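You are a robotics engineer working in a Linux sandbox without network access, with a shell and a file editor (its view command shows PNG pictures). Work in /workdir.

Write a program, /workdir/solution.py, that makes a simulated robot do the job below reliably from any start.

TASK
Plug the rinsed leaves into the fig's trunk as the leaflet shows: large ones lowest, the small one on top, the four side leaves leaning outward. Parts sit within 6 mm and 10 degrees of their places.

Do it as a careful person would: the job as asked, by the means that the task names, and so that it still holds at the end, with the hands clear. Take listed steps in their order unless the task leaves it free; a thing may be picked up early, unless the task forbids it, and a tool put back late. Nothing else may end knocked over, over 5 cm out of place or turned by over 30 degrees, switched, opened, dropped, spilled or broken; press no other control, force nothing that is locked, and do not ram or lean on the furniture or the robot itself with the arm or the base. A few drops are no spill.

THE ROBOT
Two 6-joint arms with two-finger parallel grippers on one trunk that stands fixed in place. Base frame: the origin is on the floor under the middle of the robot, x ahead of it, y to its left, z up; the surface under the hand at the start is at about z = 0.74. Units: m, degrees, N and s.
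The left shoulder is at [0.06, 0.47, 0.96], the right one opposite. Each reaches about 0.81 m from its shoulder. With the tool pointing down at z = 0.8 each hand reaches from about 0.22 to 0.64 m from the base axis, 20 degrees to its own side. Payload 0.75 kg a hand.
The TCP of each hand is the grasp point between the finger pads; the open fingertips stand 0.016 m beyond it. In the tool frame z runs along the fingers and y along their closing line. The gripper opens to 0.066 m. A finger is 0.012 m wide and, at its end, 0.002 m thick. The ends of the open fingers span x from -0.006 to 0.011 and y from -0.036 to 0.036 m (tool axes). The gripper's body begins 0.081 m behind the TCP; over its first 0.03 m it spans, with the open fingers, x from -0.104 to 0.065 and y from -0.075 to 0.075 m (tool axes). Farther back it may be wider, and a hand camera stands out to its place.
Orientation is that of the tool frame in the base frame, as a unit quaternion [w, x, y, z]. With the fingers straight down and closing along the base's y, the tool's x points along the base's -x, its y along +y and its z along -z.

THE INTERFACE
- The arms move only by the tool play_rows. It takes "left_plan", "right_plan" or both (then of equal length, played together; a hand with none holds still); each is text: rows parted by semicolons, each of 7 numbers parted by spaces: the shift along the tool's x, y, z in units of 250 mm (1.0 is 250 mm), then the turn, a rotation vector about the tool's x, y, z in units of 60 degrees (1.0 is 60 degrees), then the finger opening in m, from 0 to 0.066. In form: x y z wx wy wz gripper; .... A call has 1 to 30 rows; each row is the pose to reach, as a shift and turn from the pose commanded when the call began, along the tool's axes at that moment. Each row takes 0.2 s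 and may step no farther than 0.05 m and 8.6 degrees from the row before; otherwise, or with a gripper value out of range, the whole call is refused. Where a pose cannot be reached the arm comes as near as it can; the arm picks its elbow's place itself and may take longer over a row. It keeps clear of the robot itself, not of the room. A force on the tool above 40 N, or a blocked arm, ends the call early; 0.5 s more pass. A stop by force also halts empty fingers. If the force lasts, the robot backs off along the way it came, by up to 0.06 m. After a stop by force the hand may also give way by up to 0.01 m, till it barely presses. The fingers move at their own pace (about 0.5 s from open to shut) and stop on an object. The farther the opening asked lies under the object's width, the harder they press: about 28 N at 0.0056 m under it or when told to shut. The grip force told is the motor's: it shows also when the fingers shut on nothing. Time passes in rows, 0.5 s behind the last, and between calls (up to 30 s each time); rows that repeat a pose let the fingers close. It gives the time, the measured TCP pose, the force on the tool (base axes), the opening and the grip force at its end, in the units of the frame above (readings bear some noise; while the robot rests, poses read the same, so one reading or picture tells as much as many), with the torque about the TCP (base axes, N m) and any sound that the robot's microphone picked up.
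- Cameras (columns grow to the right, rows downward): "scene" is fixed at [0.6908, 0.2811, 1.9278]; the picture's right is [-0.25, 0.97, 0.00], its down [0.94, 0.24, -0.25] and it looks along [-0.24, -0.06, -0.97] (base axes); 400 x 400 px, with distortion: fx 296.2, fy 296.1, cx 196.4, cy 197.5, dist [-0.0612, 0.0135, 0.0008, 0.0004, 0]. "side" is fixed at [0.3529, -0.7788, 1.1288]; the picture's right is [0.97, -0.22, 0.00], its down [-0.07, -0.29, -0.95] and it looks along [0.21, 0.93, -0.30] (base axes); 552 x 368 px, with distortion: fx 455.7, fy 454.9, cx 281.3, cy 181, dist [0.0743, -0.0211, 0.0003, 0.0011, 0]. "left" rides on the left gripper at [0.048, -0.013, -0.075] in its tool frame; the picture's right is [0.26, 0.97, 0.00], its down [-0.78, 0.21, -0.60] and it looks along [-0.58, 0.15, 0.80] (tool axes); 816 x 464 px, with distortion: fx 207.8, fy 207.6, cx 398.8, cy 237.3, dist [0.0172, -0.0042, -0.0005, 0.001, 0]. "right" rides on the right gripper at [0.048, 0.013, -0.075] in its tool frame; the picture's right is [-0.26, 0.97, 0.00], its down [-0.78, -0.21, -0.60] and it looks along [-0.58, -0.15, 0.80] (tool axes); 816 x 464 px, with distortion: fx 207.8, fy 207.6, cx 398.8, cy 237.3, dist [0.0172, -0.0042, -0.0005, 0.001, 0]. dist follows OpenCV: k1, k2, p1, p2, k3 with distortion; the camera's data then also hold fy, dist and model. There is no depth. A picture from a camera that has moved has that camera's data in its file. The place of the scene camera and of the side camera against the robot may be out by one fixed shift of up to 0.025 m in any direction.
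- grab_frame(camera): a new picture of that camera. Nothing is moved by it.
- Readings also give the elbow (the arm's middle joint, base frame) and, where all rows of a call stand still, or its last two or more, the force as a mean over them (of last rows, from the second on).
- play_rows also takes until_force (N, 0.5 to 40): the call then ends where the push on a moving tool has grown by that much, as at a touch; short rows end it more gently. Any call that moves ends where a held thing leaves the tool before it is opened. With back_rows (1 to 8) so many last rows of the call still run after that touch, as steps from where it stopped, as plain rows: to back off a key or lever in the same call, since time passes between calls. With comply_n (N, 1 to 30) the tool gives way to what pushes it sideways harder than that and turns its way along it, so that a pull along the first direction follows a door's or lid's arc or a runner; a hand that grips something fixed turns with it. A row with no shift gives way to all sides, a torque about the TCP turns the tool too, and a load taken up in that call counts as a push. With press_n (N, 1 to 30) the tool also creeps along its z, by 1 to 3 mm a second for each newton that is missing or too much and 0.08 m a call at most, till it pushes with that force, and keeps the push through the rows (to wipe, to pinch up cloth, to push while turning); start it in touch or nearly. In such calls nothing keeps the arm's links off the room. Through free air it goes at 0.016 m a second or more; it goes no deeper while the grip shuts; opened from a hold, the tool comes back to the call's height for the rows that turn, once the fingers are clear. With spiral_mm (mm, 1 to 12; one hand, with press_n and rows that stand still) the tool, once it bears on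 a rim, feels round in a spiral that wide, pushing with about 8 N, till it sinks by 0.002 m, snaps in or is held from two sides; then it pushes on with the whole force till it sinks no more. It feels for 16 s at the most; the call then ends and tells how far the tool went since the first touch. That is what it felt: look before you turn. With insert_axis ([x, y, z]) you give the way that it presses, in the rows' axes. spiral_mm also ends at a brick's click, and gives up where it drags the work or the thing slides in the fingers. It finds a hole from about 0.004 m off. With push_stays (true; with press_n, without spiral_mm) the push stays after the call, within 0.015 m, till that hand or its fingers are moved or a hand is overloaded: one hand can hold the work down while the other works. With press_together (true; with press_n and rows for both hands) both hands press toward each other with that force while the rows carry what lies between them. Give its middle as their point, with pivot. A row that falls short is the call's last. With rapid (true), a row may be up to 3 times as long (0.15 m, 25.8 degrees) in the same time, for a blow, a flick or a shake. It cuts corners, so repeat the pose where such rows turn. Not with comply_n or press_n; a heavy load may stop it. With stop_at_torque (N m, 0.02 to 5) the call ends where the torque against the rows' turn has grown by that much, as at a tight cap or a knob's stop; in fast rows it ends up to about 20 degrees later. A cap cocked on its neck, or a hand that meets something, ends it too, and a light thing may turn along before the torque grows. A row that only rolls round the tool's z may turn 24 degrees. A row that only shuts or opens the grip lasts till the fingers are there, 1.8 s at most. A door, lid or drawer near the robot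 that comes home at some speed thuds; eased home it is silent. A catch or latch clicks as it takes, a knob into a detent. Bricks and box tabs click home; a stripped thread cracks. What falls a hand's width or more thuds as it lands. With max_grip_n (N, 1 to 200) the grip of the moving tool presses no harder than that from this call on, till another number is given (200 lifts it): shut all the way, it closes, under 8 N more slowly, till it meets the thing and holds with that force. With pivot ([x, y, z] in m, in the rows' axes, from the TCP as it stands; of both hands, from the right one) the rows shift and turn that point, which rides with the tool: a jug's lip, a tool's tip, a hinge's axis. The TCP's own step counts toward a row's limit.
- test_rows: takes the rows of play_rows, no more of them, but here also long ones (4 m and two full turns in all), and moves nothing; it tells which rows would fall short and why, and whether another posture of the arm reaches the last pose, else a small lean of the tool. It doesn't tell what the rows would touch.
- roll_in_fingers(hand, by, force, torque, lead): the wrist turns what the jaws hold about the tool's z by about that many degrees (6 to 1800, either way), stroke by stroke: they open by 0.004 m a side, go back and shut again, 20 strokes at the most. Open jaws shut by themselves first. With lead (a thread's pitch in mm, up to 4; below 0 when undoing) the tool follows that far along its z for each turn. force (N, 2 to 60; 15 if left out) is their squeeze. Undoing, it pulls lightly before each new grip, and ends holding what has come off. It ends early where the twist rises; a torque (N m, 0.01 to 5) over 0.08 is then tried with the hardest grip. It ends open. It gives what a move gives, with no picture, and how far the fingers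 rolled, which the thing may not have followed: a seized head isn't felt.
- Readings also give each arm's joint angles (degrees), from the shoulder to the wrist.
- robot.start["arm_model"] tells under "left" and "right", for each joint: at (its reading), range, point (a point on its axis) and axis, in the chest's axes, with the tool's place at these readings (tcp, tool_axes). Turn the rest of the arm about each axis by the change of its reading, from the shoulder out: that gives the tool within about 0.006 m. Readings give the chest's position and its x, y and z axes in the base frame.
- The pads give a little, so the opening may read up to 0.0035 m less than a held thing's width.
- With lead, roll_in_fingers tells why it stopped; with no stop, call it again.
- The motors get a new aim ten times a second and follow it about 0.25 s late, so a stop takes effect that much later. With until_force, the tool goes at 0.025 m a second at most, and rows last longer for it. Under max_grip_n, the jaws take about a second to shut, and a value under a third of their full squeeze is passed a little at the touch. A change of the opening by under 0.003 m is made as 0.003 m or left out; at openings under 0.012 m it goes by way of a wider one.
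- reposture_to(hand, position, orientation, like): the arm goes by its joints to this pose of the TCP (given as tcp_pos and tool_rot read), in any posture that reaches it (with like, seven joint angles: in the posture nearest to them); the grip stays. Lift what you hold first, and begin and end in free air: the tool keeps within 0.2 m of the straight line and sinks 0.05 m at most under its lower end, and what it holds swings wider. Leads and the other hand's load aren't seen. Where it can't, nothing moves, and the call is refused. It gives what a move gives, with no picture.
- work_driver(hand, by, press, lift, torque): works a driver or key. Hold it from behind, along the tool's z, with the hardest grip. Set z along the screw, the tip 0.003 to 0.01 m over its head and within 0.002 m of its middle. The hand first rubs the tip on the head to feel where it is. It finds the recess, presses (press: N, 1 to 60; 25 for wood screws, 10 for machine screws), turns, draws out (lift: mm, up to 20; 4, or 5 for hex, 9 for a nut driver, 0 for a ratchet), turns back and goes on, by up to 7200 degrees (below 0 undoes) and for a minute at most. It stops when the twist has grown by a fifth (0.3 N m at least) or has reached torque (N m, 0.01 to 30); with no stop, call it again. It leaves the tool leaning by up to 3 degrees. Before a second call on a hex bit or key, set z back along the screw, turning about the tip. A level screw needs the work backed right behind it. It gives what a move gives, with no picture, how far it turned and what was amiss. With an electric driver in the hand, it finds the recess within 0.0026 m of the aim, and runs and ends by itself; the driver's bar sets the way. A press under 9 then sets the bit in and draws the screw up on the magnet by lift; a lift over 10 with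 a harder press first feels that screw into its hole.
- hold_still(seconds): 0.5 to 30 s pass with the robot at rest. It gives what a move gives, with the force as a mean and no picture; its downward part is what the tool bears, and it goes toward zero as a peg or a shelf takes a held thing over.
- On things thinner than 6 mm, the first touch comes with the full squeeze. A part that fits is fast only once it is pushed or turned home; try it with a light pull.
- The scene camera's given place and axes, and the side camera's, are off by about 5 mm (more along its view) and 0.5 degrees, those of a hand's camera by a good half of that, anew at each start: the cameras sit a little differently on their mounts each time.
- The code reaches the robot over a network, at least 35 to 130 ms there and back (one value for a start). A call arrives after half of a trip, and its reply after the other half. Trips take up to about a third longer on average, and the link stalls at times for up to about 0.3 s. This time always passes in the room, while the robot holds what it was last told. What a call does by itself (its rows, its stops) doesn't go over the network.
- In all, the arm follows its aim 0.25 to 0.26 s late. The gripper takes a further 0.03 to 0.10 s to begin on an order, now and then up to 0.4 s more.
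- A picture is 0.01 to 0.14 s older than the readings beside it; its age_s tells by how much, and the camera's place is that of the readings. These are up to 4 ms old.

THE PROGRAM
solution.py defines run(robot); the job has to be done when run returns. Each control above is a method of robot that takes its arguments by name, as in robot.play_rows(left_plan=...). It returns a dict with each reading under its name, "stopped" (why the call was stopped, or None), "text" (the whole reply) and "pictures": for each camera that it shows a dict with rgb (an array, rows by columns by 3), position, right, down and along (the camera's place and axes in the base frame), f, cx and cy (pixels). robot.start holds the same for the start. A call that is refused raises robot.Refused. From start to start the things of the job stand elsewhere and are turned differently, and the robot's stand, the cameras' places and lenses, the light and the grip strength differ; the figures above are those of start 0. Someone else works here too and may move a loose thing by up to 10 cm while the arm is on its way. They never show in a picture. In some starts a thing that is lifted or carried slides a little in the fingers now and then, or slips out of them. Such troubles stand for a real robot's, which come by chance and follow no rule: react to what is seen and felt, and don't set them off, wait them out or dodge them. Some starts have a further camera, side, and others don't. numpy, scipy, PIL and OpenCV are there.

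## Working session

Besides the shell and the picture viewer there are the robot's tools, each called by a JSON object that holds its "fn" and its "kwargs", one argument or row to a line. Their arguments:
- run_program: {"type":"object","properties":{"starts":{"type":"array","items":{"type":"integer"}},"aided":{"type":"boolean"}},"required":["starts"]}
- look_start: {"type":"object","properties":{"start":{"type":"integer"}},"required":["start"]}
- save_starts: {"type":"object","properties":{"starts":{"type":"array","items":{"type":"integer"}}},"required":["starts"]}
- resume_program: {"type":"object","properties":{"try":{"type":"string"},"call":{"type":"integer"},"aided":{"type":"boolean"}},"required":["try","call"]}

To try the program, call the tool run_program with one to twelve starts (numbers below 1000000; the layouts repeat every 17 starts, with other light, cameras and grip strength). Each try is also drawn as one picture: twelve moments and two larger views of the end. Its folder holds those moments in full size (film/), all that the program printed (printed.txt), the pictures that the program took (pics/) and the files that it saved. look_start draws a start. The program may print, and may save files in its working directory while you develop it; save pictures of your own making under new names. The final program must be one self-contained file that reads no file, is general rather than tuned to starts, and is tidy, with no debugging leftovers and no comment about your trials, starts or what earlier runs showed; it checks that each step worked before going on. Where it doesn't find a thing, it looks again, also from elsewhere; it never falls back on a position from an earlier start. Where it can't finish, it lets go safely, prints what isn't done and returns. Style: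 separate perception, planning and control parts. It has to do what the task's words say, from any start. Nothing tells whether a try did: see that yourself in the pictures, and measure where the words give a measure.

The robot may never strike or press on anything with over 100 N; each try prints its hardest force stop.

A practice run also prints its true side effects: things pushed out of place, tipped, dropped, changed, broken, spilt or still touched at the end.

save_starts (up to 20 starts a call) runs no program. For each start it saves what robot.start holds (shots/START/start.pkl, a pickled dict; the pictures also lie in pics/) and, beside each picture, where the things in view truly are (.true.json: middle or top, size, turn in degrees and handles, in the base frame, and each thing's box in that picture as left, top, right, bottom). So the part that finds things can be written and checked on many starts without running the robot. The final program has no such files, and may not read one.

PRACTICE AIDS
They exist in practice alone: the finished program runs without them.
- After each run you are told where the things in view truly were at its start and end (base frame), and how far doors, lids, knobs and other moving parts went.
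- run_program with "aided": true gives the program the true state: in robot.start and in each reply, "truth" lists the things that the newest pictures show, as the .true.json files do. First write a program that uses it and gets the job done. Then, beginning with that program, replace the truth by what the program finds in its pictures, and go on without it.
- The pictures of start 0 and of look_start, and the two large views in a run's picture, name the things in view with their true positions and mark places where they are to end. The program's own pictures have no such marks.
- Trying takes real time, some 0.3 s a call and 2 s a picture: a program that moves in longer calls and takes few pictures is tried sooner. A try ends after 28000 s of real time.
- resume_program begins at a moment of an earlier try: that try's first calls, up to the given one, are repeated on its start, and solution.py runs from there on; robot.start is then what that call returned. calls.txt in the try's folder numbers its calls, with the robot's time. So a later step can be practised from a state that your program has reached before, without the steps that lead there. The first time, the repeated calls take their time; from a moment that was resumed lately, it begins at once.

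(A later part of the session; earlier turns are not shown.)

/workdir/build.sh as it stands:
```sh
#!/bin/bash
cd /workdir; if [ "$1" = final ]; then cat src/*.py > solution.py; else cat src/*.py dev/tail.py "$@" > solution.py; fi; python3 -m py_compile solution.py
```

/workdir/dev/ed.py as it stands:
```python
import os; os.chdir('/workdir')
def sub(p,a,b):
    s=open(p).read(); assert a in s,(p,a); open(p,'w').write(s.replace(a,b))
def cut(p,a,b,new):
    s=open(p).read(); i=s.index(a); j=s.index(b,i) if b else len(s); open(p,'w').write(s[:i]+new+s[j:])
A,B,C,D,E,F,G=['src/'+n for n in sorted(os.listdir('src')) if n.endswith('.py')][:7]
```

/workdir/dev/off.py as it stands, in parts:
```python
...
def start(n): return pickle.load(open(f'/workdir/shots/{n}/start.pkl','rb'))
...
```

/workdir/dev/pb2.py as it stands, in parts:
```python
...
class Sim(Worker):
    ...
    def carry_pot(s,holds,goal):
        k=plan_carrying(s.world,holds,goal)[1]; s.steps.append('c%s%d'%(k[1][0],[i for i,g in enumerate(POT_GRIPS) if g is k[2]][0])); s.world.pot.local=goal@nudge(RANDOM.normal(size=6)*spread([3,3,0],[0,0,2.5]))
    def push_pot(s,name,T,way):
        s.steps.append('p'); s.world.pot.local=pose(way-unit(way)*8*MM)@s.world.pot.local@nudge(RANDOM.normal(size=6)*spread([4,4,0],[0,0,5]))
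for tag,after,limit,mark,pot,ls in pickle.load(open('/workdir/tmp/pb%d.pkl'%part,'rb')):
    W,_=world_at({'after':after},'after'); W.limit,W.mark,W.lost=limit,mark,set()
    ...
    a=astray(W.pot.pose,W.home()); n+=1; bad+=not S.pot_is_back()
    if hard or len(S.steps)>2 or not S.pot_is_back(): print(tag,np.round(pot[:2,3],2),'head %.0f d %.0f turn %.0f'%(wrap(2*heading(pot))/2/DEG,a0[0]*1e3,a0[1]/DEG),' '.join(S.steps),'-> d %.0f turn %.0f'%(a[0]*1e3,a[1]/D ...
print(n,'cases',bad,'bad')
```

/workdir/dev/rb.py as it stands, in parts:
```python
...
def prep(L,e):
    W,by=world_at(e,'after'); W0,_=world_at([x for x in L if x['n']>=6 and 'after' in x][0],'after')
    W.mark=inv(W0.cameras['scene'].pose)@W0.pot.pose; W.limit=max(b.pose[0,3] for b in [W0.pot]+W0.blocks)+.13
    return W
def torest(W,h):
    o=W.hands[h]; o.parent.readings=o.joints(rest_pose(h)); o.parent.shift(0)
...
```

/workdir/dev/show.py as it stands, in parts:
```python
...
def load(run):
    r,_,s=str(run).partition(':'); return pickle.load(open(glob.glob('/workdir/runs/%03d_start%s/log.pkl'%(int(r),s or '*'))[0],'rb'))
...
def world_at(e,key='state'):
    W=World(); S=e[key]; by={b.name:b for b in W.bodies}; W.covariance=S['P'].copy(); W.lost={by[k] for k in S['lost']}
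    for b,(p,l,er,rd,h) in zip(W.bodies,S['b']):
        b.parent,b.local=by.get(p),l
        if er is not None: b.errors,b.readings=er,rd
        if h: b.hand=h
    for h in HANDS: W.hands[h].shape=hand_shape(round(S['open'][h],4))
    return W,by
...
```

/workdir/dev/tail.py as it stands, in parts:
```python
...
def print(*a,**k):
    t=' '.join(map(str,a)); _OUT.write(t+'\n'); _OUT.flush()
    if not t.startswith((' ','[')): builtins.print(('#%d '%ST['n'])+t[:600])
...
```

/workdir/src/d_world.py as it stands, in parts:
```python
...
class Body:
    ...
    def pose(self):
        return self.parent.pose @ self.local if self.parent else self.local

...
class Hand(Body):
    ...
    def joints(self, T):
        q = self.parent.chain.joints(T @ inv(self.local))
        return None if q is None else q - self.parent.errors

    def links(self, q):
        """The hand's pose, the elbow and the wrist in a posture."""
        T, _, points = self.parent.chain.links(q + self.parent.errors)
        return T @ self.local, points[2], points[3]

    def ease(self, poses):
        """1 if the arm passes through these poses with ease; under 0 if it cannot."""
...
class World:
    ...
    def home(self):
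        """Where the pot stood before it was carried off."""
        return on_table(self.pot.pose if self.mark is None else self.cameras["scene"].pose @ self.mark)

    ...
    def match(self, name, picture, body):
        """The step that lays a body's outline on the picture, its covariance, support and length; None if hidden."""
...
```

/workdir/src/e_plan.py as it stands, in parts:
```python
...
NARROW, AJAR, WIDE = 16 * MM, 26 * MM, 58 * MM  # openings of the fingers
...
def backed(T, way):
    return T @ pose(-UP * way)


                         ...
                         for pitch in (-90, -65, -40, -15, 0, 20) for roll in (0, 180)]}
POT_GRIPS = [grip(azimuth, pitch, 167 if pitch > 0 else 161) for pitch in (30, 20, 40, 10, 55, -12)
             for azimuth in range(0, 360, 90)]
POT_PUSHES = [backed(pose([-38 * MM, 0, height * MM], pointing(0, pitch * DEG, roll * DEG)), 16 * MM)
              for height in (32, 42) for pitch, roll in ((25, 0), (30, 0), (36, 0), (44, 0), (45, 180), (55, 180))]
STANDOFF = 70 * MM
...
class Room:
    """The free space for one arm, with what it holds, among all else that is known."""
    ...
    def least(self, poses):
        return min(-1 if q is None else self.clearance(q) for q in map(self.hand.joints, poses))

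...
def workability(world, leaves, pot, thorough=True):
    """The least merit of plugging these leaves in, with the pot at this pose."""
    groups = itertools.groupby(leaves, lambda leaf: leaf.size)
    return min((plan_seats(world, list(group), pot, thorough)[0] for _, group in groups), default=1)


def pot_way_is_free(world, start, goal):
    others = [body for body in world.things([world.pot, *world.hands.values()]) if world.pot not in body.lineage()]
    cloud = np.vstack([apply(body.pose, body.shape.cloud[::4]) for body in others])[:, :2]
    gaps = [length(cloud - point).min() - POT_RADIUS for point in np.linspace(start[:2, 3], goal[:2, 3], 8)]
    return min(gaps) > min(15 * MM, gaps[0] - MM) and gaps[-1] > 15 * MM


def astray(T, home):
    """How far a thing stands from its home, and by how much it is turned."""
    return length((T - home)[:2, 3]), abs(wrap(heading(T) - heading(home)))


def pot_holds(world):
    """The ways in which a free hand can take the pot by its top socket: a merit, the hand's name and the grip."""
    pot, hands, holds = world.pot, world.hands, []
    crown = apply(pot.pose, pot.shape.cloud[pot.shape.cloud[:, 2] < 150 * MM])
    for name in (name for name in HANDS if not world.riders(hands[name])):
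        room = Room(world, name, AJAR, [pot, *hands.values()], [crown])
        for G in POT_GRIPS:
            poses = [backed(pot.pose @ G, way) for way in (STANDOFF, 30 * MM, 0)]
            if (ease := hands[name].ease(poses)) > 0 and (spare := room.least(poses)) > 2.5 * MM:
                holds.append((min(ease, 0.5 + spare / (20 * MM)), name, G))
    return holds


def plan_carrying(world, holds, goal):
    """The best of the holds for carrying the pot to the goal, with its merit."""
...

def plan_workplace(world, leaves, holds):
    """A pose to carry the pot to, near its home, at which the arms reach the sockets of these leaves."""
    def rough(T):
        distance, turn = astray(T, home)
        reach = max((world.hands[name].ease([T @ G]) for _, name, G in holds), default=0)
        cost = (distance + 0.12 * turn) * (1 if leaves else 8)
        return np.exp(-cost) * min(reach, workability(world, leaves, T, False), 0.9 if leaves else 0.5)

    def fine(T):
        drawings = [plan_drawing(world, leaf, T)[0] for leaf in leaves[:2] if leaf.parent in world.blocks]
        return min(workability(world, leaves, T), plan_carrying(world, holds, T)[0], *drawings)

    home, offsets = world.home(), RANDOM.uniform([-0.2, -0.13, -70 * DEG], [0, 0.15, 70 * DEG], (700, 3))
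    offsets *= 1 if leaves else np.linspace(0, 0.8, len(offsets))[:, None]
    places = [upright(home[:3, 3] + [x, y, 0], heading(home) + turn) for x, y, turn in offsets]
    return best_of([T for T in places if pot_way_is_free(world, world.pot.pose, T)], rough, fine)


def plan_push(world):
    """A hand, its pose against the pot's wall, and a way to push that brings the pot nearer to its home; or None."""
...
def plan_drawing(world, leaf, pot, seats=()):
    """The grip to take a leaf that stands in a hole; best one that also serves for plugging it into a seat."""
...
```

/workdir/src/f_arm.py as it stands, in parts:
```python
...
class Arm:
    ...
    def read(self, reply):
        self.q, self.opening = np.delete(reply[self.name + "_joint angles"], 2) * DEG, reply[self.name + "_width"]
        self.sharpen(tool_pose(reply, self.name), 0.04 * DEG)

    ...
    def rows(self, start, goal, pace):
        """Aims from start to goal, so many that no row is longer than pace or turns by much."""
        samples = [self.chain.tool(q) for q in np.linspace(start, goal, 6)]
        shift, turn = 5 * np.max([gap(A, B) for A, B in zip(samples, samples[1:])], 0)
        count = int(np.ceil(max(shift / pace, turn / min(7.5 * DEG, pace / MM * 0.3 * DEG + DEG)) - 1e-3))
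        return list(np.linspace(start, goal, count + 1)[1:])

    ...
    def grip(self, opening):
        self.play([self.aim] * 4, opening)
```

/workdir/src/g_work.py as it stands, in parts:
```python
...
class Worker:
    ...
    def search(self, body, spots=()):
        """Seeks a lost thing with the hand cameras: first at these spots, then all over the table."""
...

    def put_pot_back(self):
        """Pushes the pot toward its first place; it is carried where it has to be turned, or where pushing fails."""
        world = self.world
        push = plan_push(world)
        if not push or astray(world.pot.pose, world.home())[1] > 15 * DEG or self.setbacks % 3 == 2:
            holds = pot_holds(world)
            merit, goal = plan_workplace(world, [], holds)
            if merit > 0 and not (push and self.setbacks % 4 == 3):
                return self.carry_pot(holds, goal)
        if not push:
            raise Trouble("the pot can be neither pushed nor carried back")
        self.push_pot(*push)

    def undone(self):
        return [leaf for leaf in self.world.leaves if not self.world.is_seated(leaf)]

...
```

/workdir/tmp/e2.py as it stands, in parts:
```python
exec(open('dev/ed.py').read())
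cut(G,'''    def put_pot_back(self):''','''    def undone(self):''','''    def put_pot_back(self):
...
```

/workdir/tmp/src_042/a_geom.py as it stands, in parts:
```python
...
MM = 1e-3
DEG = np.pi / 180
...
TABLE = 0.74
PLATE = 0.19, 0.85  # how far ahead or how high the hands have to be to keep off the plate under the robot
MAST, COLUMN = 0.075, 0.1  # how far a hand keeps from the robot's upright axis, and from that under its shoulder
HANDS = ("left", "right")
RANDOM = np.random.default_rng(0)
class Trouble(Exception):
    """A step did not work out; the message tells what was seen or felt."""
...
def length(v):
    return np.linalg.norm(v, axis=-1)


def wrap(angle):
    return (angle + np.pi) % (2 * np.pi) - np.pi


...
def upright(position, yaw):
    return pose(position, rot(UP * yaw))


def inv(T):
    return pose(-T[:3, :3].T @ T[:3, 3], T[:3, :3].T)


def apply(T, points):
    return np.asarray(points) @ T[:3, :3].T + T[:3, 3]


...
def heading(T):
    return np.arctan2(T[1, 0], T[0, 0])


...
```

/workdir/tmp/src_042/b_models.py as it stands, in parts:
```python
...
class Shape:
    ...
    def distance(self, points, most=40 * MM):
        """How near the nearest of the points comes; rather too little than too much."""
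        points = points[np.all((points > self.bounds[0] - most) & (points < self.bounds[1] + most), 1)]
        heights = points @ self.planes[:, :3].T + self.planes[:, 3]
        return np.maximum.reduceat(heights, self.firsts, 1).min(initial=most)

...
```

```bash
cd /workdir; cat > tmp/e3.py <<'EOF'
exec(open('dev/ed.py').read())
sub(E,'''POT_GRIPS = [grip(azimuth, pitch, 167 if pitch > 0 else 161) for pitch in (30, 20, 40, 10, 55, -12)
             for azimuth in range(0, 360, 90)]
''','''LOW_POT_GRIPS = [grip(azimuth, -12, 161) for azimuth in (0, 180)]  # these pass under a medium leaf
POT_GRIPS = [grip(azimuth, pitch, 167) for pitch in (30, 20, 40, 10, 55) for azimuth in range(0, 360, 90)]
''')
sub(E,"        for G in POT_GRIPS:","        for G in POT_GRIPS + LOW_POT_GRIPS:")
sub(E,'''def plan_workplace(world, leaves, holds):''','''def has_way_back(world, T):
    """Whether the pot is hardly turned at this pose, or can be turned back from it once all leaves are in."""
    turn = wrap(heading(T) - heading(home := world.home()))
    goal = home @ upright([0, 0, 0], np.clip(turn, -14 * DEG, 14 * DEG))
    eases = (hand.ease([T @ G, goal @ G]) for hand in world.hands.values() for G in LOW_POT_GRIPS)
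    return abs(turn) < 14 * DEG or max(eases) > 0


def plan_workplace(world, leaves, holds):''')
sub(E,'''        cost = (distance + 0.12 * turn) * (1 if leaves else 8)
''','''        cost = (distance + 0.12 * turn) * (1 if leaves else 8) + (0.3 if leaves and not has_way_back(world, T) else 0)
''')
cut(G,'''    def put_pot_back(self):''','''    def undone(self):''','''    def put_pot_back(self):
        """Pushes the pot toward its first place, or carries it if it has to be turned; either helps the other out."""
        world = self.world
        push, turned = plan_push(world), astray(world.pot.pose, world.home())[1] > 15 * DEG
        if not push or turned == (self.setbacks % 3 < 2):
            holds = pot_holds(world)
            merit, goal = plan_workplace(world, [], holds)
            if merit > 0:
                return self.carry_pot(holds, goal)
        if not push:
            raise Trouble("the pot can be neither pushed nor carried back")
        self.push_pot(*push)

''')
EOF
python tmp/e3.py; ./build.sh; sed -i 's/enumerate(POT_GRIPS)/enumerate(POT_GRIPS+LOW_POT_GRIPS)/' dev/pb2.py; mkdir -p tmp/old; cp tmp/pb?.* tmp/old/; export OMP_NUM_THREADS=1 OPENBLAS_NUM_THREADS=1; timeout 570 python dev/pb.py 0 > tmp/pb0.txt 2>&1 & timeout 570 python dev/pb.py 1 > tmp/pb1.txt 2>&1; wait; cat > tmp/t5.py <<'EOF'
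import re,collections,glob
for pre in ('tmp/old/','tmp/'):
    D=collections.defaultdict(list)
    for f in glob.glob(pre+'pb?.txt'):
        for l in open(f):
            m=re.match(r'\d+_start(\d+) \d (\w+) \[(.*?)\].*head (-?\d+) d (\d+) turn (\d+)',l)
            if m: D[int(m[1])%17].append('%s%s/%s%s'%('*' if len(m[2])>1 else '',m[4],m[6],'!' if min(map(float,m[3].split(',')))<.4 else ''))
            else: print(l)
    for k in sorted(D): print(k,' '.join(D[k]))
    print()
EOF
python tmp/t5.py
```

```text
0 56/53 52/49 56/52 57/54 61/56 50/45
1 51/35 68/52 53/39 46/31 *51/37 52/38 52/35 62/45
2 56/41 50/36 49/35 51/37 51/36 48/33 57/44 56/42
3 -64/37 -56/29 -35/4 -39/8 -69/43 -62/36 -57/31 -28/2 -34/7 -37/10
4 -38/4 -39/5 -34/1 -32/3 -37/3 -41/6 -30/4 -34/1
5 56/56 66/67 50/49 58/57 54/54 58/59 52/55 -28/25
6 57/34 58/35 61/37 47/23 56/34 59/36 55/32 52/30 54/30 57/33
7 *-27/3 -36/12 -31/8 -35/12 -34/10 -35/11 -32/8 -37/13 -26/3 -37/13
8 -69/33 -37/2 -67/35 -33/1 -64/26 -63/26 -30/4 -67/34
9 -36/17 -30/11 -38/23 -30/15 -32/14 -28/10 -32/14 -30/11
10 -31/3 -34/0 -35/2 -31/3 -44/10 -35/1 -32/3 *-38/4 -33/1 -33/1 -32/1 -31/2
11 -76/63 -67/54 -70/56 -61/47 -68/54 -64/50 -71/56 -67/52 -30/16 -67/53 -63/48 -65/50
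12 46/16 59/28 46/15 71/41 55/25 70/40 54/26 51/23 47/16 52/21
13 48/54 49/55 55/60 56/61 55/60 58/63 56/63 58/65 -36/25 -30/18
14 -31/7 *-26/3 -30/7 -30/7 -33/9 -26/3 -80/56 *-32/8
15 -31/4 -35/8 -30/3 -33/6 -37/13 -32/7 -37/10 -67/40
16 -37/11 -36/11 -39/14 -31/6 -39/14 -63/38 -35/9 -65/39 -33/10 -32/9 -55/27 -29/2

0 63/60 54/51 54/51 51/47 61/56 50/45
1 51/35 68/52 56/41 41/26 *51/37 52/38 52/35 62/45
2 57/42 59/45 *58/43 *61/46 51/36 48/33 57/44 56/42
3 -64/37 -56/29 -34/4 *-37/7 -39/13 -38/12 -57/31 -28/2 -34/7 -37/10
4 -38/4 -29/5 -34/1 -32/3 -37/3 -41/6 -30/4 -34/1
5 56/56 *57/58 53/53 54/54 52/53 53/53 52/55 -28/25
6 59/35 *53/30 61/37 47/23 56/34 59/36 55/32 52/30 54/30 57/33
7 *-27/3 -36/12 -34/11 *-25/2 *-33/10 -39/15 -33/9 -35/11 -26/3 -37/13
8 -31/4 -34/2 -67/35 -33/1 -64/26 -63/26 -30/4 -67/34
9 -36/16 -35/15 -32/18 -25/10 -30/12 -28/10 -32/14 -30/11
10 *-31/3 -30/4 -35/2 -31/3 -44/10 -35/1 -32/3 *-38/4 -33/1 -33/1 -32/1 -31/2
11 *-58/45 -65/52 43/57 -59/45 -63/49 -62/48 -80/65 -67/52 -36/22 -72/58 -63/48 -65/50
12 53/22 65/34 46/15 71/41 55/25 70/40 54/26 51/23 47/16 52/21
13 48/54 49/55 51/57 57/63 56/61 48/52 49/56 49/56 44/55 48/60
14 38/61 *-37/14 -29/5 31/54 -33/9 -26/3 -31/7 *-32/8
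15 -39/11 -34/7 -37/11 -31/4 -37/13 -32/7 -37/10 -32/5
16 -37/11 -37/11 -31/5 -34/9 -39/14 -63/38 -35/9 -65/39 -33/10 -32/9 -35/7 -29/2
```

```bash
cd /workdir; export OMP_NUM_THREADS=1 OPENBLAS_NUM_THREADS=1; wc -l tmp/pb?.txt; python dev/pb2.py 0 > tmp/q0.txt 2>&1 & python dev/pb2.py 1 > tmp/q1.txt 2>&1; wait; cat tmp/q?.txt; cat > tmp/t6.py <<'EOF'
exec(open('/workdir/dev/rb.py').read().split("def build")[0])
for run in ('44:141','44:149','44:150'):
    L=load(run)['log']; e=[x for x in L if x['name']=='scene' and 'after' in x][0]
    W=prep(L,e); W.mark=None; W.lost=set()
    middle=np.mean([b.pose[1,3] for b in W.blocks])
    for l in W.leaves: l.hand='left' if l.parent.pose[1,3]>middle else 'right'
    for h in HANDS: torest(W,h)
    holds=pot_holds(W); home=W.home(); rows=[]
    for x,y,t in RANDOM.uniform([-0.2, -0.13, -70 * DEG], [0, 0.15, 70 * DEG], (700, 3)):
        T=upright(home[:3,3]+[x,y,0],heading(home)+t)
        if pot_way_is_free(W,home,T) and (w:=workability(W,W.leaves,T,False))>.5:
            d,tn=astray(T,home); reach=max(W.hands[n].ease([T@G]) for _,n,G in holds)
            rows.append((d+.12*tn,np.round(T[:2,3],2),round(t/DEG),bool(has_way_back(W,T)),round(float(w),2),round(float(reach),2),round(float(workability(W,W.leaves,T)),2),round(float(plan_carrying(W,holds,T)[0]),2),[round(float(plan_drawing(W,l,T)[0]),2) for l in W.leaves[:2]]))
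    print(run,len(rows))
    for r in sorted(rows,key=lambda r:r[0])[:14]: print('  %.2f'%r[0],*r[1:])
EOF
python tmp/t6.py
```

```text
   78 tmp/pb0.txt
   78 tmp/pb1.txt
  156 total
78 cases 0 bad
039_start111 [ 0.43 -0.04] head -32 d 184 turn 18 p cl21 p -> d 28 turn 7 
78 cases 0 bad
44:141 40
  0.21 [ 0.46 -0.08] -23 True 0.64 1.0 -inf 1.0 [1.0, 1.0]
  0.22 [ 0.47 -0.06] -28 False 0.67 1.0 0.36 1.0 [1.0, 1.0]
  0.22 [ 0.55 -0.06] 62 False 0.54 1.0 0.41 1.0 [1.0, 1.0]
  0.22 [ 0.43 -0.09] -17 True 0.65 1.0 -inf 1.0 [1.0, 1.0]
  0.23 [ 0.55 -0.03] 60 True 0.76 1.0 0.76 1.0 [1.0, 1.0]
  0.24 [ 0.53 -0.03] 56 True 0.91 1.0 0.91 1.0 [1.0, 1.0]
  0.24 [ 0.43 -0.05] -17 True 0.84 1.0 -inf 1.0 [0.93, 1.0]
  0.24 [ 0.54 -0.01] 54 True 0.56 1.0 0.56 1.0 [1.0, 1.0]
  0.24 [ 0.55 -0.03] 65 False 0.83 1.0 0.83 1.0 [1.0, 1.0]
  0.24 [ 0.44 -0.04] -26 True 0.98 1.0 0.78 1.0 [0.97, 1.0]
  0.24 [ 0.43 -0.08] -25 True 0.98 1.0 0.51 1.0 [1.0, 1.0]
  0.24 [ 0.43 -0.05] -22 True 0.96 1.0 0.3 1.0 [0.93, 1.0]
  0.24 [ 0.53 -0.04] 63 False 0.83 1.0 0.83 1.0 [1.0, 1.0]
  0.25 [ 0.45 -0.03] -31 False 0.98 1.0 0.98 1.0 [0.93, 1.0]
44:149 40
  0.20 [ 0.45 -0.09] -13 True 0.56 1.0 -inf 1.0 [1.0, 1.0]
  0.22 [ 0.46 -0.05] -22 False 0.92 1.0 0.66 1.0 [1.0, 1.0]
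  0.22 [ 0.44 -0.04] -13 True 0.84 1.0 0.24 1.0 [1.0, 1.0]
  0.24 [ 0.55 -0.01] 66 False 0.87 1.0 0.87 0.88 [1.0, 1.0]
  0.24 [ 0.51 -0.01] -55 False 0.9 1.0 0.64 1.0 [1.0, 1.0]
  0.25 [ 0.5 -0. ] -47 False 0.64 1.0 0.19 1.0 [1.0, 1.0]
  0.25 [ 0.49 -0.  ] -47 False 0.62 1.0 0.14 1.0 [1.0, 1.0]
  0.25 [0.45 0.01] -28 False 0.98 1.0 0.98 1.0 [1.0, 1.0]
  0.25 [ 0.44 -0.  ] -26 False 0.98 1.0 0.98 1.0 [1.0, 1.0]
  0.25 [ 0.51 -0.04] 63 False 0.91 1.0 0.91 0.88 [1.0, 1.0]
  0.25 [0.45 0.  ] -28 False 0.98 1.0 0.98 1.0 [1.0, 1.0]
  0.26 [0.44 0.  ] -25 False 0.98 1.0 0.98 1.0 [1.0, 1.0]
  0.26 [ 0.43 -0.01] -24 False 0.98 1.0 0.98 1.0 [1.0, 1.0]
  0.26 [ 0.43 -0.03] -28 False 0.98 1.0 0.98 1.0 [1.0, 1.0]
44:150 34
  0.17 [ 0.44 -0.04] -1 True 0.84 1.0 0.19 1.0 [-0.02, 1.0]
  0.19 [ 0.42 -0.04] -2 True 0.98 1.0 0.59 1.0 [0.56, 1.0]
  0.19 [ 0.43 -0.09] -9 True 0.63 1.0 0.32 1.0 [0.97, 0.97]
  0.21 [ 0.44 -0.05] -19 False 0.75 1.0 0.37 1.0 [0.74, 1.0]
  0.21 [ 0.41 -0.13] 2 True 0.84 1.0 -inf 1.0 [0.97, 0.85]
  0.21 [ 0.4  -0.04] -5 True 0.98 1.0 0.9 1.0 [0.67, 1.0]
  0.22 [ 0.43 -0.05] -20 False 0.73 1.0 0.29 1.0 [0.74, 1.0]
  0.23 [ 0.4  -0.02] -11 True 0.98 1.0 0.98 1.0 [-0.97, 1.0]
  0.23 [ 0.48 -0.05] -53 False 0.68 1.0 0.6 1.0 [0.88, 1.0]
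  0.25 [ 0.47 -0.06] -52 False 0.79 1.0 0.5 1.0 [0.85, 1.0]
  0.25 [ 0.4  -0.07] -24 False 0.82 1.0 0.35 1.0 [0.85, 1.0]
  0.25 [ 0.5  -0.07] -69 False 0.93 1.0 0.93 1.0 [0.97, 1.0]
  0.26 [ 0.45 -0.04] -45 False 0.98 1.0 0.96 1.0 [0.74, 1.0]
  0.27 [ 0.46 -0.07] -62 False 0.95 1.0 0.95 1.0 [0.93, 1.0]
```

```bash
cd /workdir; cat > tmp/t7.py <<'EOF'
exec(open('/workdir/dev/rb.py').read().split("def build")[0])
R=[r for p in (0,1) for r in pickle.load(open('/workdir/tmp/pb%d.pkl'%p,'rb'))]
def parts(self,q):
    T, elbow, wrist = self.hand.links(q)
    x, y, z = (hull := apply(T, self.hull)).T
    plate = np.maximum(x - PLATE[0], z - PLATE[1]).min()
    mast = min(np.hypot(x, y).min(), length(wrist[:2]) - 35 * MM) - MAST
    column = length(np.maximum(hull - self.chain.shoulder, [-np.inf, -np.inf, 0])).min() - COLUMN
    cloud, offsets, forearm = apply(inv(T), self.cloud), self.cloud[::3] - elbow, wrist - elbow
    beside = offsets - np.clip(offsets @ forearm / (forearm @ forearm), 0, 1)[:, None] * forearm
    d=dict(table=z.min() - TABLE,lim=self.limit - x.max(),plate=plate,mast=mast,col=column,fore=length(beside).min() - 35 * MM,shape=self.shapes[0].distance(cloud))
    k=min(d,key=d.get); return '%s%.0f'%(k,d[k]*1e3)
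for want in ('044_start141','044_start149'):
    tag,after,limit,mark,pot,ls=[r for r in R if r[0]==want][0]
    W,_=world_at({'after':after},'after'); W.limit,W.mark,W.lost=limit,mark,set()
    for h in HANDS: torest(W,h)
    for l,T in zip(W.leaves,ls): l.parent,l.local=W.pot,T
    home=W.home(); print(tag,np.round(home[:2,3],3),round(heading(home)/DEG))
    for name in HANDS:
      room=Room(W,name,AJAR,[W.pot,*W.hands.values(),*W.leaves])
      for dx,dy in ((0,0),(-.03,0),(-.17,.04)):
        s=''
        for hd in range(-45,46,10):
            T=upright(home[:3,3]+[dx,dy,0],hd*DEG); G=LOW_POT_GRIPS[0]
            P=[T@G,backed(T@G,STANDOFF)]; e=W.hands[name].ease(P)
            s+=' %14s'%('%.1f '%e+'/'.join(parts(room,W.hands[name].joints(p)) for p in P[1:]) if e>0 else '-')
        print(name[0],dx,s)
EOF
python tmp/t7.py
```

```text
044_start141 [ 0.62 -0.1 ] -3
l 0               -              -              -              -              -              -              -              -              -              -
l -0.03               -              -              -              -              -              -              -              -              -              -
l -0.17     1.0 plate27    1.0 plate-0   1.0 plate-18   1.0 plate-25   0.5 plate-32              -              -              -              -              -
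r 0               -              -              -    0.3 shape40    1.0 shape40    1.0 shape40    1.0 shape40    1.0 shape40    1.0 shape40    1.0 shape40
r -0.03               -              -              -    0.8 shape40    1.0 shape40    1.0 shape40    1.0 shape40    1.0 shape35    1.0 shape35    1.0 shape37
r -0.17               -              -   0.0 plate-18   0.8 plate-25   1.0 plate-32   1.0 plate-32   1.0 plate-25   1.0 plate-17    1.0 plate-2    1.0 plate27
044_start149 [ 0.63 -0.07] -11
l 0               -              -              -              -              -              -              -              -              -              -
l -0.03     0.3 shape40    0.1 shape40              -              -              -              -              -              -              -              -
l -0.17     1.0 plate37     1.0 plate7    1.0 plate-9   1.0 plate-22   1.0 plate-23   0.5 plate-22              -              -              -              -
r 0               -              -              -              -    0.2 shape40    0.9 shape40    1.0 shape40    1.0 shape40    1.0 shape40    1.0 shape35
r -0.03               -              -              -              -    0.7 shape40    1.0 shape40    1.0 shape40    1.0 shape40    1.0 shape40    1.0 shape35
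r -0.17               -              -              -   0.6 plate-22   1.0 plate-23   1.0 plate-22   1.0 plate-17   1.0 plate-11     1.0 plate7    1.0 plate37
```

```bash
cd /workdir; cat > tmp/e4.py <<'EOF'
exec(open('dev/ed.py').read())
cut(E,'''def has_way_back(world, T):''','''def plan_workplace(world, leaves, holds):''','''def has_way_back(world, T):
    """Whether the pot is hardly turned at this pose, or a hand can still take it there once all leaves are in."""
    rooms = [Room(world, name, AJAR, [world.pot, *world.leaves, *world.hands.values()]) for name in HANDS]
    ways = [[T @ G, backed(T @ G, STANDOFF)] for G in LOW_POT_GRIPS]
    held = (room.hand.ease(way) > 0.3 and room.least(way) > 25 * MM for room in rooms for way in ways)
    return astray(T, world.home())[1] < 14 * DEG or any(held)


''')
sub(E,''' + (0.3 if leaves and not has_way_back(world, T) else 0)''','')
sub(E,'''        return min(workability(world, leaves, T), plan_carrying(world, holds, T)[0], *drawings)
''','''        back = 1 if not leaves or has_way_back(world, T) else 0.52
        return min(workability(world, leaves, T), plan_carrying(world, holds, T)[0], back, *drawings)
''')
EOF
python tmp/e4.py; ./build.sh; export OMP_NUM_THREADS=1 OPENBLAS_NUM_THREADS=1; timeout 570 python dev/pb.py 0 > tmp/pb0.txt 2>&1 & timeout 570 python dev/pb.py 1 > tmp/pb1.txt 2>&1; wait; python tmp/t5.py | tail -19
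```

```text
0 56/53 52/49 56/52 57/54 61/56 50/45
1 51/35 68/52 53/39 46/31 *51/37 52/38 52/35 62/45
2 56/41 50/36 49/35 51/37 51/36 48/33 57/44 56/42
3 -64/37 -56/29 -35/4 -39/8 -69/43 -62/36 -57/31 -28/2 -34/7 -37/10
4 -38/4 -39/5 -34/1 -32/3 -37/3 -41/6 -30/4 -34/1
5 56/56 66/67 50/49 58/57 54/54 58/59 52/55 51/54
6 57/34 58/35 61/37 47/23 56/34 59/36 55/32 52/30 54/30 57/33
7 *-27/3 -36/12 -31/8 -35/12 -34/10 -35/11 -32/8 -37/13 -26/3 -37/13
8 -69/33 -37/2 -67/35 -33/1 -64/26 -63/26 -30/4 -67/34
9 -40/21 -30/11 -28/13 -60/45 -56/38 -28/10 -32/14 -27/9
10 -31/3 -34/0 -35/2 -31/3 -44/10 -35/1 -32/3 *-38/4 -33/1 -33/1 -32/1 -31/2
11 -76/63 -67/54 -70/56 -61/47 -68/54 -64/50 -71/56 -67/52 -73/59 -67/53 -63/48 -65/50
12 46/16 59/28 46/15 71/41 55/25 70/40 54/26 51/23 47/16 52/21
13 48/54 49/55 55/60 56/61 55/60 58/63 56/63 58/65 57/68 48/60
14 -31/7 *-26/3 -30/7 -30/7 -33/9 -26/3 -80/56 *-32/8
15 -31/4 -35/8 -30/3 -33/6 -37/13 -32/7 -37/10 -67/40
16 -37/11 -36/11 -39/14 -31/6 -39/14 -63/38 -35/9 -65/39 -33/10 -32/9 -55/27 -29/2
```

```bash
cd /workdir; export OMP_NUM_THREADS=1 OPENBLAS_NUM_THREADS=1; sed -i 's/len(S.steps)>2 or/len(S.steps)>2 or a[0]>.037 or/' dev/pb2.py; sed -i "s/^for tag,after,limit,mark,pot,ls in pickle.load(open('\/workdir\/tmp\/pb%d.pkl'%part,'rb')):/for tag,after,limit,mark,pot,ls in pickle.load(open('\/workdir\/tmp\/pb%d.pkl'%part,'rb'))*3:/" dev/pb2.py; timeout 570 python dev/pb2.py 0 > tmp/q0.txt 2>&1 & timeout 570 python dev/pb2.py 1 > tmp/q1.txt 2>&1; wait; cat tmp/q?.txt
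```

```text
234 cases 0 bad
039_start111 [ 0.42 -0.03] head -28 d 195 turn 13 p p x x x x x x x x x x -> d 18 turn 29 BAD
234 cases 1 bad
```

```bash
cd /workdir; cat > tmp/t8.py <<'EOF'
exec(open('/workdir/dev/rb.py').read().split("def build")[0])
import re
rows=[]
for d in sorted(glob.glob('/workdir/runs/03[4589]_start*')+glob.glob('/workdir/runs/04[0234]_start*')):
    L=pickle.load(open(d+'/log.pkl','rb'))['log']; tr=open(d+'/trace.txt').read(); by={e['n']:e for e in L}
    for m in re.finditer('push_pot',tr):
        a=int(re.findall(r'#(\d+) s sees',tr[:m.start()])[-1]); b=int(re.search(r'#(\d+) s sees',tr[m.end():])[1])
        A,B=prep(L,by[a]),prep(L,by[b]); h=heading(A.home())
        rows.append((wrap(heading(A.pot.pose)-h)/DEG,wrap(heading(B.pot.pose)-heading(A.pot.pose))/DEG,astray(A.pot.pose,A.home())[0]*1e3,astray(B.pot.pose,B.home())[0]*1e3))
R=np.array(rows); print(len(R)); print(np.round(R[np.argsort(R[:,0])].T).astype(int)); print(R[:,1].mean(),R[:,1].std())
EOF
python tmp/t8.py
```

```text
57
[[-13 -12 -12 -11 -10 -10 -10  -9  -9  -8  -8  -8  -7  -7  -6  -6  -6  -6  -6  -6  -5  -5  -4  -4  -4  -4  -3  -3  -2  -2  -2  -2  -1  -1  -1  -1  -1  -1  -1  -1  -1  -1  -1  -1  -1  -1   0   0   1
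    1   1   3   5   5   8  10  12]
 [  8  -3   8   1  -1  -5  -1  -4   6   7  -1   6   3  -5   1  -3   2   7   5  -1   4  -1   1  -1   4   2   8   5   0   7   0   6  11  -1   0   0   0   0   0   0   0   0   0   0   0   0  -4   4  -4
    3   9   5   5  -5  -8   4   0]
 [162 158 168 169 167 163 188 170 158 154 165 160 163 163 169 161 169  75 171 178 160 177 179  42 157 202 174  46  62  53  42 161 168  60 152 152 152 152 152 152 152 152 152 152 152 152  69  68 166
   51 165 167 208 210 209  66  92]
 [ 31  25  25  27  29  28  30  28  40  30  34  31  33  25  24  25  23  37  19  26  21  31  28   8  29  53  32  15  13  23   9  23  29  23 152 152 152 152 152 152 152 152 152 152 152 152  29  29  31
   17  26  31  66  68  69  16  28]]
1.508695210613666 4.036439483038484
```

{"fn": "run_program", "kwargs": {
  "starts": [141,149,153,154,155,156,157,158,159,160,161,162]
}}

```text
start 141: the program ran to its end; ended at 836 s after 527 calls; force stops 0; side effects: none; picture: runs/045_start141/film.png
truly, at the start (base frame, m): potted fig trunk middle [0.622, -0.096, 0.829], turned -90.0 degrees; medium fig leaf middle [0.449, 0.302, 0.8], turned 16.0 degrees; small fig leaf middle [0.456, 0.195, 0.801], turned 16.0 degrees; large fig leaf middle [0.527, 0.106, 0.795], turned 16.0 degrees; large fig leaf middle [0.495, -0.252, 0.795], turned -1.0 degrees; medium fig leaf middle [0.472, -0.357, 0.8], turned -1.0 degrees; drying block middle [0.442, 0.191, 0.751], turned -74.0 degrees; drying block middle [0.436, -0.304, 0.751], turned -91.0 degrees
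truly, at the end (base frame, m): potted fig trunk middle [0.62, -0.101, 0.829], turned -90.0 degrees; medium fig leaf middle [0.686, -0.103, 0.923], turned 0.0 degrees; small fig leaf middle [0.635, -0.103, 0.957], turned 0.0 degrees; large fig leaf middle [0.619, -0.015, 0.891], turned 90.0 degrees; large fig leaf middle [0.62, -0.187, 0.891], turned -90.0 degrees; medium fig leaf middle [0.555, -0.1, 0.923], turned 180.0 degrees; drying block middle [0.444, 0.193, 0.751], turned -74.0 degrees; drying block middle [0.436, -0.304, 0.751], turned -91.0 degrees
#15 Trying again: the left arm was stopped: stopped in row 6 (left hand): the held thing left the tool; the commanded pose is now the measured one.
#235 undone [] back True [6. 0.] END calls 527 pics 235 t 836.2 real 1325 cpu 148

start 149: the program ran to its end; ended at 952 s after 624 calls; force stops 0; side effects: none; picture: runs/045_start149/film.png
truly, at the start (base frame, m): potted fig trunk middle [0.642, -0.076, 0.829], turned -97.0 degrees; medium fig leaf middle [0.512, 0.307, 0.8], turned -7.0 degrees; small fig leaf middle [0.475, 0.206, 0.801], turned -7.0 degrees; large fig leaf middle [0.505, 0.096, 0.795], turned -7.0 degrees; large fig leaf middle [0.587, -0.256, 0.795], turned 10.0 degrees; medium fig leaf middle [0.584, -0.363, 0.8], turned 10.0 degrees; drying block middle [0.539, -0.317, 0.751], turned -80.0 degrees
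truly, at the end (base frame, m): potted fig trunk middle [0.635, -0.047, 0.829], turned -103.0 degrees; medium fig leaf middle [0.57, -0.035, 0.923], turned 167.0 degrees; small fig leaf middle [0.62, -0.046, 0.957], turned 167.0 degrees; large fig leaf middle [0.654, 0.037, 0.891], turned 77.0 degrees; large fig leaf middle [0.614, -0.131, 0.891], turned -102.0 degrees; medium fig leaf middle [0.699, -0.059, 0.923], turned -13.0 degrees; drying block middle [0.46, 0.208, 0.751], turned -98.0 degrees; drying block middle [0.537, -0.318, 0.751], turned -79.0 degrees
#17 Trying again: the left arm was stopped: stopped in row 8 (left hand): the held thing left the tool; the commanded pose is now the measured one.
#259 undone [] back True [31.  5.] END calls 624 pics 259 t 951.6 real 1416 cpu 158

start 153: the program ran to its end; ended at 782 s after 527 calls; force stops 0; side effects: none; picture: runs/045_start153/film.png
truly, at the start (base frame, m): potted fig trunk middle [0.593, -0.051, 0.829], turned -85.0 degrees; medium fig leaf middle [0.523, 0.287, 0.8], turned 10.0 degrees; small fig leaf middle [0.518, 0.18, 0.801], turned 10.0 degrees; large fig leaf middle [0.579, 0.084, 0.795], turned 10.0 degrees; large fig leaf middle [0.521, -0.213, 0.795], turned 1.0 degrees; medium fig leaf middle [0.501, -0.318, 0.8], turned 1.0 degrees; drying block middle [0.463, -0.266, 0.751], turned -89.0 degrees
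truly, at the end (base frame, m): potted fig trunk middle [0.589, -0.056, 0.829], turned -85.0 degrees; medium fig leaf middle [0.655, -0.051, 0.923], turned 5.0 degrees; small fig leaf middle [0.604, -0.055, 0.957], turned 5.0 degrees; large fig leaf middle [0.579, 0.03, 0.891], turned 95.0 degrees; large fig leaf middle [0.597, -0.142, 0.891], turned -85.0 degrees; medium fig leaf middle [0.524, -0.061, 0.923], turned -175.0 degrees; drying block middle [0.463, -0.266, 0.751], turned -89.0 degrees; drying block middle [0.504, 0.179, 0.751], turned -81.0 degrees
#233 undone [] back True [6. 1.] END calls 527 pics 233 t 782.2 real 1296 cpu 134

start 154: the program ran to its end; ended at 840 s after 542 calls; force stops 0; side effects: none; picture: runs/045_start154/film.png
truly, at the start (base frame, m): potted fig trunk middle [0.585, -0.07, 0.829], turned -76.0 degrees; medium fig leaf middle [0.498, 0.267, 0.8], turned 18.0 degrees; small fig leaf middle [0.508, 0.16, 0.801], turned 18.0 degrees; large fig leaf middle [0.582, 0.073, 0.795], turned 18.0 degrees; large fig leaf middle [0.479, -0.225, 0.795], turned 20.0 degrees; medium fig leaf middle [0.494, -0.331, 0.8], turned 20.0 degrees; drying block middle [0.442, -0.294, 0.751], turned -70.0 degrees; drying block middle [0.494, 0.156, 0.751], turned -72.0 degrees
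truly, at the end (base frame, m): potted fig trunk middle [0.583, -0.076, 0.829], turned -75.0 degrees; medium fig leaf middle [0.646, -0.06, 0.923], turned 15.0 degrees; small fig leaf middle [0.597, -0.073, 0.957], turned 15.0 degrees; large fig leaf middle [0.56, 0.007, 0.891], turned 105.0 degrees; large fig leaf middle [0.606, -0.159, 0.891], turned -75.0 degrees; medium fig leaf middle [0.52, -0.093, 0.923], turned -165.0 degrees; drying block middle [0.441, -0.293, 0.751], turned -71.0 degrees; drying block middle [0.493, 0.156, 0.751], turned -73.0 degrees
#110 Trying again: the left arm was stopped: stopped in row 6 (left hand): the held thing left the tool; the commanded pose is now the measured one.
#247 undone [] back True [6. 0.] END calls 542 pics 247 t 839.9 real 1318 cpu 143

start 155: the program ran to its end; ended at 742 s after 498 calls; force stops 0; side effects: none; picture: runs/045_start155/film.png
truly, at the start (base frame, m): potted fig trunk middle [0.595, -0.037, 0.829], turned -77.0 degrees; medium fig leaf middle [0.443, 0.304, 0.8], turned 9.0 degrees; small fig leaf middle [0.437, 0.197, 0.801], turned 9.0 degrees; large fig leaf middle [0.498, 0.1, 0.795], turned 9.0 degrees; large fig leaf middle [0.482, -0.195, 0.795], turned 19.0 degrees; medium fig leaf middle [0.496, -0.301, 0.8], turned 19.0 degrees; drying block middle [0.423, 0.194, 0.751], turned -81.0 degrees
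truly, at the end (base frame, m): potted fig trunk middle [0.599, -0.042, 0.829], turned -77.0 degrees; medium fig leaf middle [0.663, -0.025, 0.923], turned 13.0 degrees; small fig leaf middle [0.613, -0.038, 0.957], turned 13.0 degrees; large fig leaf middle [0.58, 0.043, 0.891], turned 103.0 degrees; large fig leaf middle [0.619, -0.126, 0.891], turned -77.0 degrees; medium fig leaf middle [0.535, -0.056, 0.923], turned -167.0 degrees; drying block middle [0.444, -0.264, 0.751], turned -71.0 degrees; drying block middle [0.423, 0.196, 0.751], turned -81.0 degrees
#225 undone [] back True [7. 1.] END calls 498 pics 225 t 742.4 real 1235 cpu 118

start 156: the program ran to its end; ended at 832 s after 573 calls; force stops 0; side effects: none; picture: runs/045_start156/film.png
truly, at the start (base frame, m): potted fig trunk middle [0.611, -0.035, 0.829], turned -116.0 degrees; medium fig leaf middle [0.594, 0.34, 0.8], turned -31.0 degrees; small fig leaf middle [0.52, 0.262, 0.801], turned -31.0 degrees; large fig leaf middle [0.503, 0.15, 0.795], turned -31.0 degrees; large fig leaf middle [0.571, -0.225, 0.795], turned 24.0 degrees; medium fig leaf middle [0.596, -0.329, 0.8], turned 24.0 degrees; drying block middle [0.508, 0.27, 0.751], turned -121.0 degrees; drying block middle [0.54, -0.297, 0.751], turned -66.0 degrees
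truly, at the end (base frame, m): potted fig trunk middle [0.591, -0.038, 0.829], turned -124.0 degrees; medium fig leaf middle [0.535, -0.003, 0.923], turned 146.0 degrees; small fig leaf middle [0.578, -0.032, 0.957], turned 146.0 degrees; large fig leaf middle [0.637, 0.035, 0.891], turned 56.0 degrees; large fig leaf middle [0.542, -0.109, 0.891], turned -124.0 degrees; medium fig leaf middle [0.646, -0.074, 0.923], turned -34.0 degrees; drying block middle [0.508, 0.269, 0.751], turned -121.0 degrees; drying block middle [0.54, -0.297, 0.751], turned -66.0 degrees
#269 undone [] back True [21.  6.] END calls 573 pics 269 t 832.0 real 1385 cpu 158

start 157: the program ran to its end; ended at 796 s after 546 calls; force stops 0; side effects: none; picture: runs/045_start157/film.png
truly, at the start (base frame, m): potted fig trunk middle [0.605, -0.067, 0.829], turned -124.0 degrees; medium fig leaf middle [0.534, 0.294, 0.8], turned -10.0 degrees; small fig leaf middle [0.494, 0.194, 0.801], turned -10.0 degrees; large fig leaf middle [0.52, 0.083, 0.795], turned -10.0 degrees; large fig leaf middle [0.564, -0.269, 0.795], turned -28.0 degrees; medium fig leaf middle [0.496, -0.352, 0.8], turned -28.0 degrees; drying block middle [0.48, 0.196, 0.751], turned -100.0 degrees; drying block middle [0.488, -0.288, 0.751], turned -118.0 degrees
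truly, at the end (base frame, m): potted fig trunk middle [0.579, -0.053, 0.829], turned -129.0 degrees; medium fig leaf middle [0.526, -0.014, 0.923], turned 141.0 degrees; small fig leaf middle [0.567, -0.044, 0.957], turned 141.0 degrees; large fig leaf middle [0.631, 0.016, 0.891], turned 51.0 degrees; large fig leaf middle [0.525, -0.121, 0.891], turned -129.0 degrees; medium fig leaf middle [0.63, -0.094, 0.923], turned -39.0 degrees; drying block middle [0.479, 0.197, 0.751], turned -100.0 degrees; drying block middle [0.488, -0.288, 0.751], turned -118.0 degrees
#259 undone [] back True [30.  3.] END calls 546 pics 259 t 796.3 real 1349 cpu 154

start 158: the program ran to its end; ended at 829 s after 554 calls; force stops 0; side effects: none; picture: runs/045_start158/film.png
truly, at the start (base frame, m): potted fig trunk middle [0.622, -0.096, 0.829], turned -90.0 degrees; medium fig leaf middle [0.449, 0.302, 0.8], turned 16.0 degrees; small fig leaf middle [0.456, 0.195, 0.801], turned 16.0 degrees; large fig leaf middle [0.527, 0.106, 0.795], turned 16.0 degrees; large fig leaf middle [0.495, -0.252, 0.795], turned -1.0 degrees; medium fig leaf middle [0.472, -0.357, 0.8], turned -1.0 degrees; drying block middle [0.436, -0.304, 0.751], turned -91.0 degrees; drying block middle [0.442, 0.191, 0.751], turned -74.0 degrees
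truly, at the end (base frame, m): potted fig trunk middle [0.621, -0.103, 0.829], turned -91.0 degrees; medium fig leaf middle [0.687, -0.103, 0.923], turned -1.0 degrees; small fig leaf middle [0.636, -0.103, 0.957], turned -1.0 degrees; large fig leaf middle [0.622, -0.017, 0.891], turned 89.0 degrees; large fig leaf middle [0.621, -0.19, 0.891], turned -91.0 degrees; medium fig leaf middle [0.556, -0.103, 0.923], turned 179.0 degrees; drying block middle [0.441, 0.193, 0.751], turned -74.0 degrees; drying block middle [0.435, -0.305, 0.751], turned -91.0 degrees
#240 undone [] back True [7. 1.] END calls 554 pics 240 t 828.5 real 1284 cpu 127

start 159: the program ran to its end; ended at 724 s after 489 calls; force stops 0; side effects: none; picture: runs/045_start159/film.png
truly, at the start (base frame, m): potted fig trunk middle [0.582, -0.028, 0.829], turned -66.0 degrees; medium fig leaf middle [0.513, 0.351, 0.8], turned 18.0 degrees; small fig leaf middle [0.524, 0.244, 0.801], turned 18.0 degrees; large fig leaf middle [0.598, 0.158, 0.795], turned 18.0 degrees; large fig leaf middle [0.546, -0.189, 0.795], turned -27.0 degrees; medium fig leaf middle [0.479, -0.273, 0.8], turned -27.0 degrees; drying block middle [0.51, 0.24, 0.751], turned -72.0 degrees; drying block middle [0.47, -0.209, 0.751], turned -117.0 degrees
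truly, at the end (base frame, m): potted fig trunk middle [0.579, -0.034, 0.829], turned -66.0 degrees; medium fig leaf middle [0.639, -0.007, 0.923], turned 24.0 degrees; small fig leaf middle [0.593, -0.029, 0.957], turned 24.0 degrees; large fig leaf middle [0.543, 0.044, 0.891], turned 114.0 degrees; large fig leaf middle [0.616, -0.112, 0.891], turned -66.0 degrees; medium fig leaf middle [0.519, -0.06, 0.923], turned -156.0 degrees; drying block middle [0.469, -0.21, 0.751], turned -117.0 degrees; drying block middle [0.511, 0.24, 0.751], turned -72.0 degrees
#224 undone [] back True [8. 0.] END calls 489 pics 224 t 724.2 real 1235 cpu 136

start 160: the program ran to its end; ended at 788 s after 524 calls; force stops 0; side effects: none; picture: runs/045_start160/film.png
truly, at the start (base frame, m): potted fig trunk middle [0.606, -0.098, 0.829], turned -114.0 degrees; medium fig leaf middle [0.52, 0.344, 0.8], turned 21.0 degrees; small fig leaf middle [0.536, 0.238, 0.801], turned 21.0 degrees; large fig leaf middle [0.615, 0.156, 0.795], turned 21.0 degrees; large fig leaf middle [0.58, -0.29, 0.795], turned -31.0 degrees; medium fig leaf middle [0.509, -0.37, 0.8], turned -31.0 degrees; drying block middle [0.503, -0.305, 0.751], turned -121.0 degrees
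truly, at the end (base frame, m): potted fig trunk middle [0.581, -0.078, 0.829], turned -117.0 degrees; medium fig leaf middle [0.522, -0.049, 0.923], turned 153.0 degrees; small fig leaf middle [0.568, -0.072, 0.957], turned 153.0 degrees; large fig leaf middle [0.618, 0.0, 0.891], turned 63.0 degrees; large fig leaf middle [0.542, -0.155, 0.891], turned -117.0 degrees; medium fig leaf middle [0.64, -0.108, 0.923], turned -27.0 degrees; drying block middle [0.503, -0.306, 0.751], turned -121.0 degrees; drying block middle [0.522, 0.234, 0.751], turned -69.0 degrees
#9 Trying again: the right arm was stopped: stopped in row 3 (right hand): the held thing left the tool; the commanded pose is now the measured one.
#250 undone [] back True [32.  1.] END calls 524 pics 250 t 788.2 real 1309 cpu 147

start 161: the program ran to its end; ended at 931 s after 611 calls; force stops 0; side effects: none; picture: runs/045_start161/film.png
truly, at the start (base frame, m): potted fig trunk middle [0.62, -0.048, 0.829], turned -123.0 degrees; medium fig leaf middle [0.431, 0.319, 0.8], turned 5.0 degrees; small fig leaf middle [0.417, 0.212, 0.801], turned 5.0 degrees; large fig leaf middle [0.471, 0.112, 0.795], turned 5.0 degrees; large fig leaf middle [0.545, -0.227, 0.795], turned -26.0 degrees; medium fig leaf middle [0.48, -0.312, 0.8], turned -26.0 degrees; drying block middle [0.403, 0.211, 0.751], turned -85.0 degrees; drying block middle [0.47, -0.248, 0.751], turned -116.0 degrees
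truly, at the end (base frame, m): potted fig trunk middle [0.594, -0.037, 0.829], turned -119.0 degrees; medium fig leaf middle [0.536, -0.005, 0.923], turned 151.0 degrees; small fig leaf middle [0.581, -0.03, 0.957], turned 151.0 degrees; large fig leaf middle [0.634, 0.04, 0.891], turned 61.0 degrees; large fig leaf middle [0.554, -0.113, 0.891], turned -119.0 degrees; medium fig leaf middle [0.65, -0.07, 0.923], turned -29.0 degrees; drying block middle [0.403, 0.212, 0.751], turned -85.0 degrees; drying block middle [0.469, -0.248, 0.751], turned -116.0 degrees
#267 undone [] back True [30.  5.] END calls 611 pics 267 t 931.0 real 1411 cpu 152

start 162: the program ran to its end; ended at 917 s after 606 calls; force stops 0; side effects: none; picture: runs/045_start162/film.png
truly, at the start (base frame, m): potted fig trunk middle [0.604, -0.066, 0.829], turned -108.0 degrees; medium fig leaf middle [0.517, 0.358, 0.8], turned 31.0 degrees; small fig leaf middle [0.551, 0.256, 0.801], turned 31.0 degrees; large fig leaf middle [0.643, 0.188, 0.795], turned 31.0 degrees; large fig leaf middle [0.588, -0.317, 0.795], turned 36.0 degrees; medium fig leaf middle [0.632, -0.414, 0.8], turned 36.0 degrees
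truly, at the end (base frame, m): potted fig trunk middle [0.608, -0.094, 0.829], turned -119.0 degrees; medium fig leaf middle [0.55, -0.064, 0.923], turned 151.0 degrees; small fig leaf middle [0.595, -0.087, 0.957], turned 151.0 degrees; large fig leaf middle [0.648, -0.017, 0.891], turned 61.0 degrees; large fig leaf middle [0.566, -0.169, 0.891], turned -119.0 degrees; medium fig leaf middle [0.666, -0.125, 0.923], turned -29.0 degrees; drying block middle [0.538, 0.25, 0.751], turned -59.0 degrees
#274 undone [] back True [28.  9.] END calls 606 pics 274 t 916.9 real 1419 cpu 152
```

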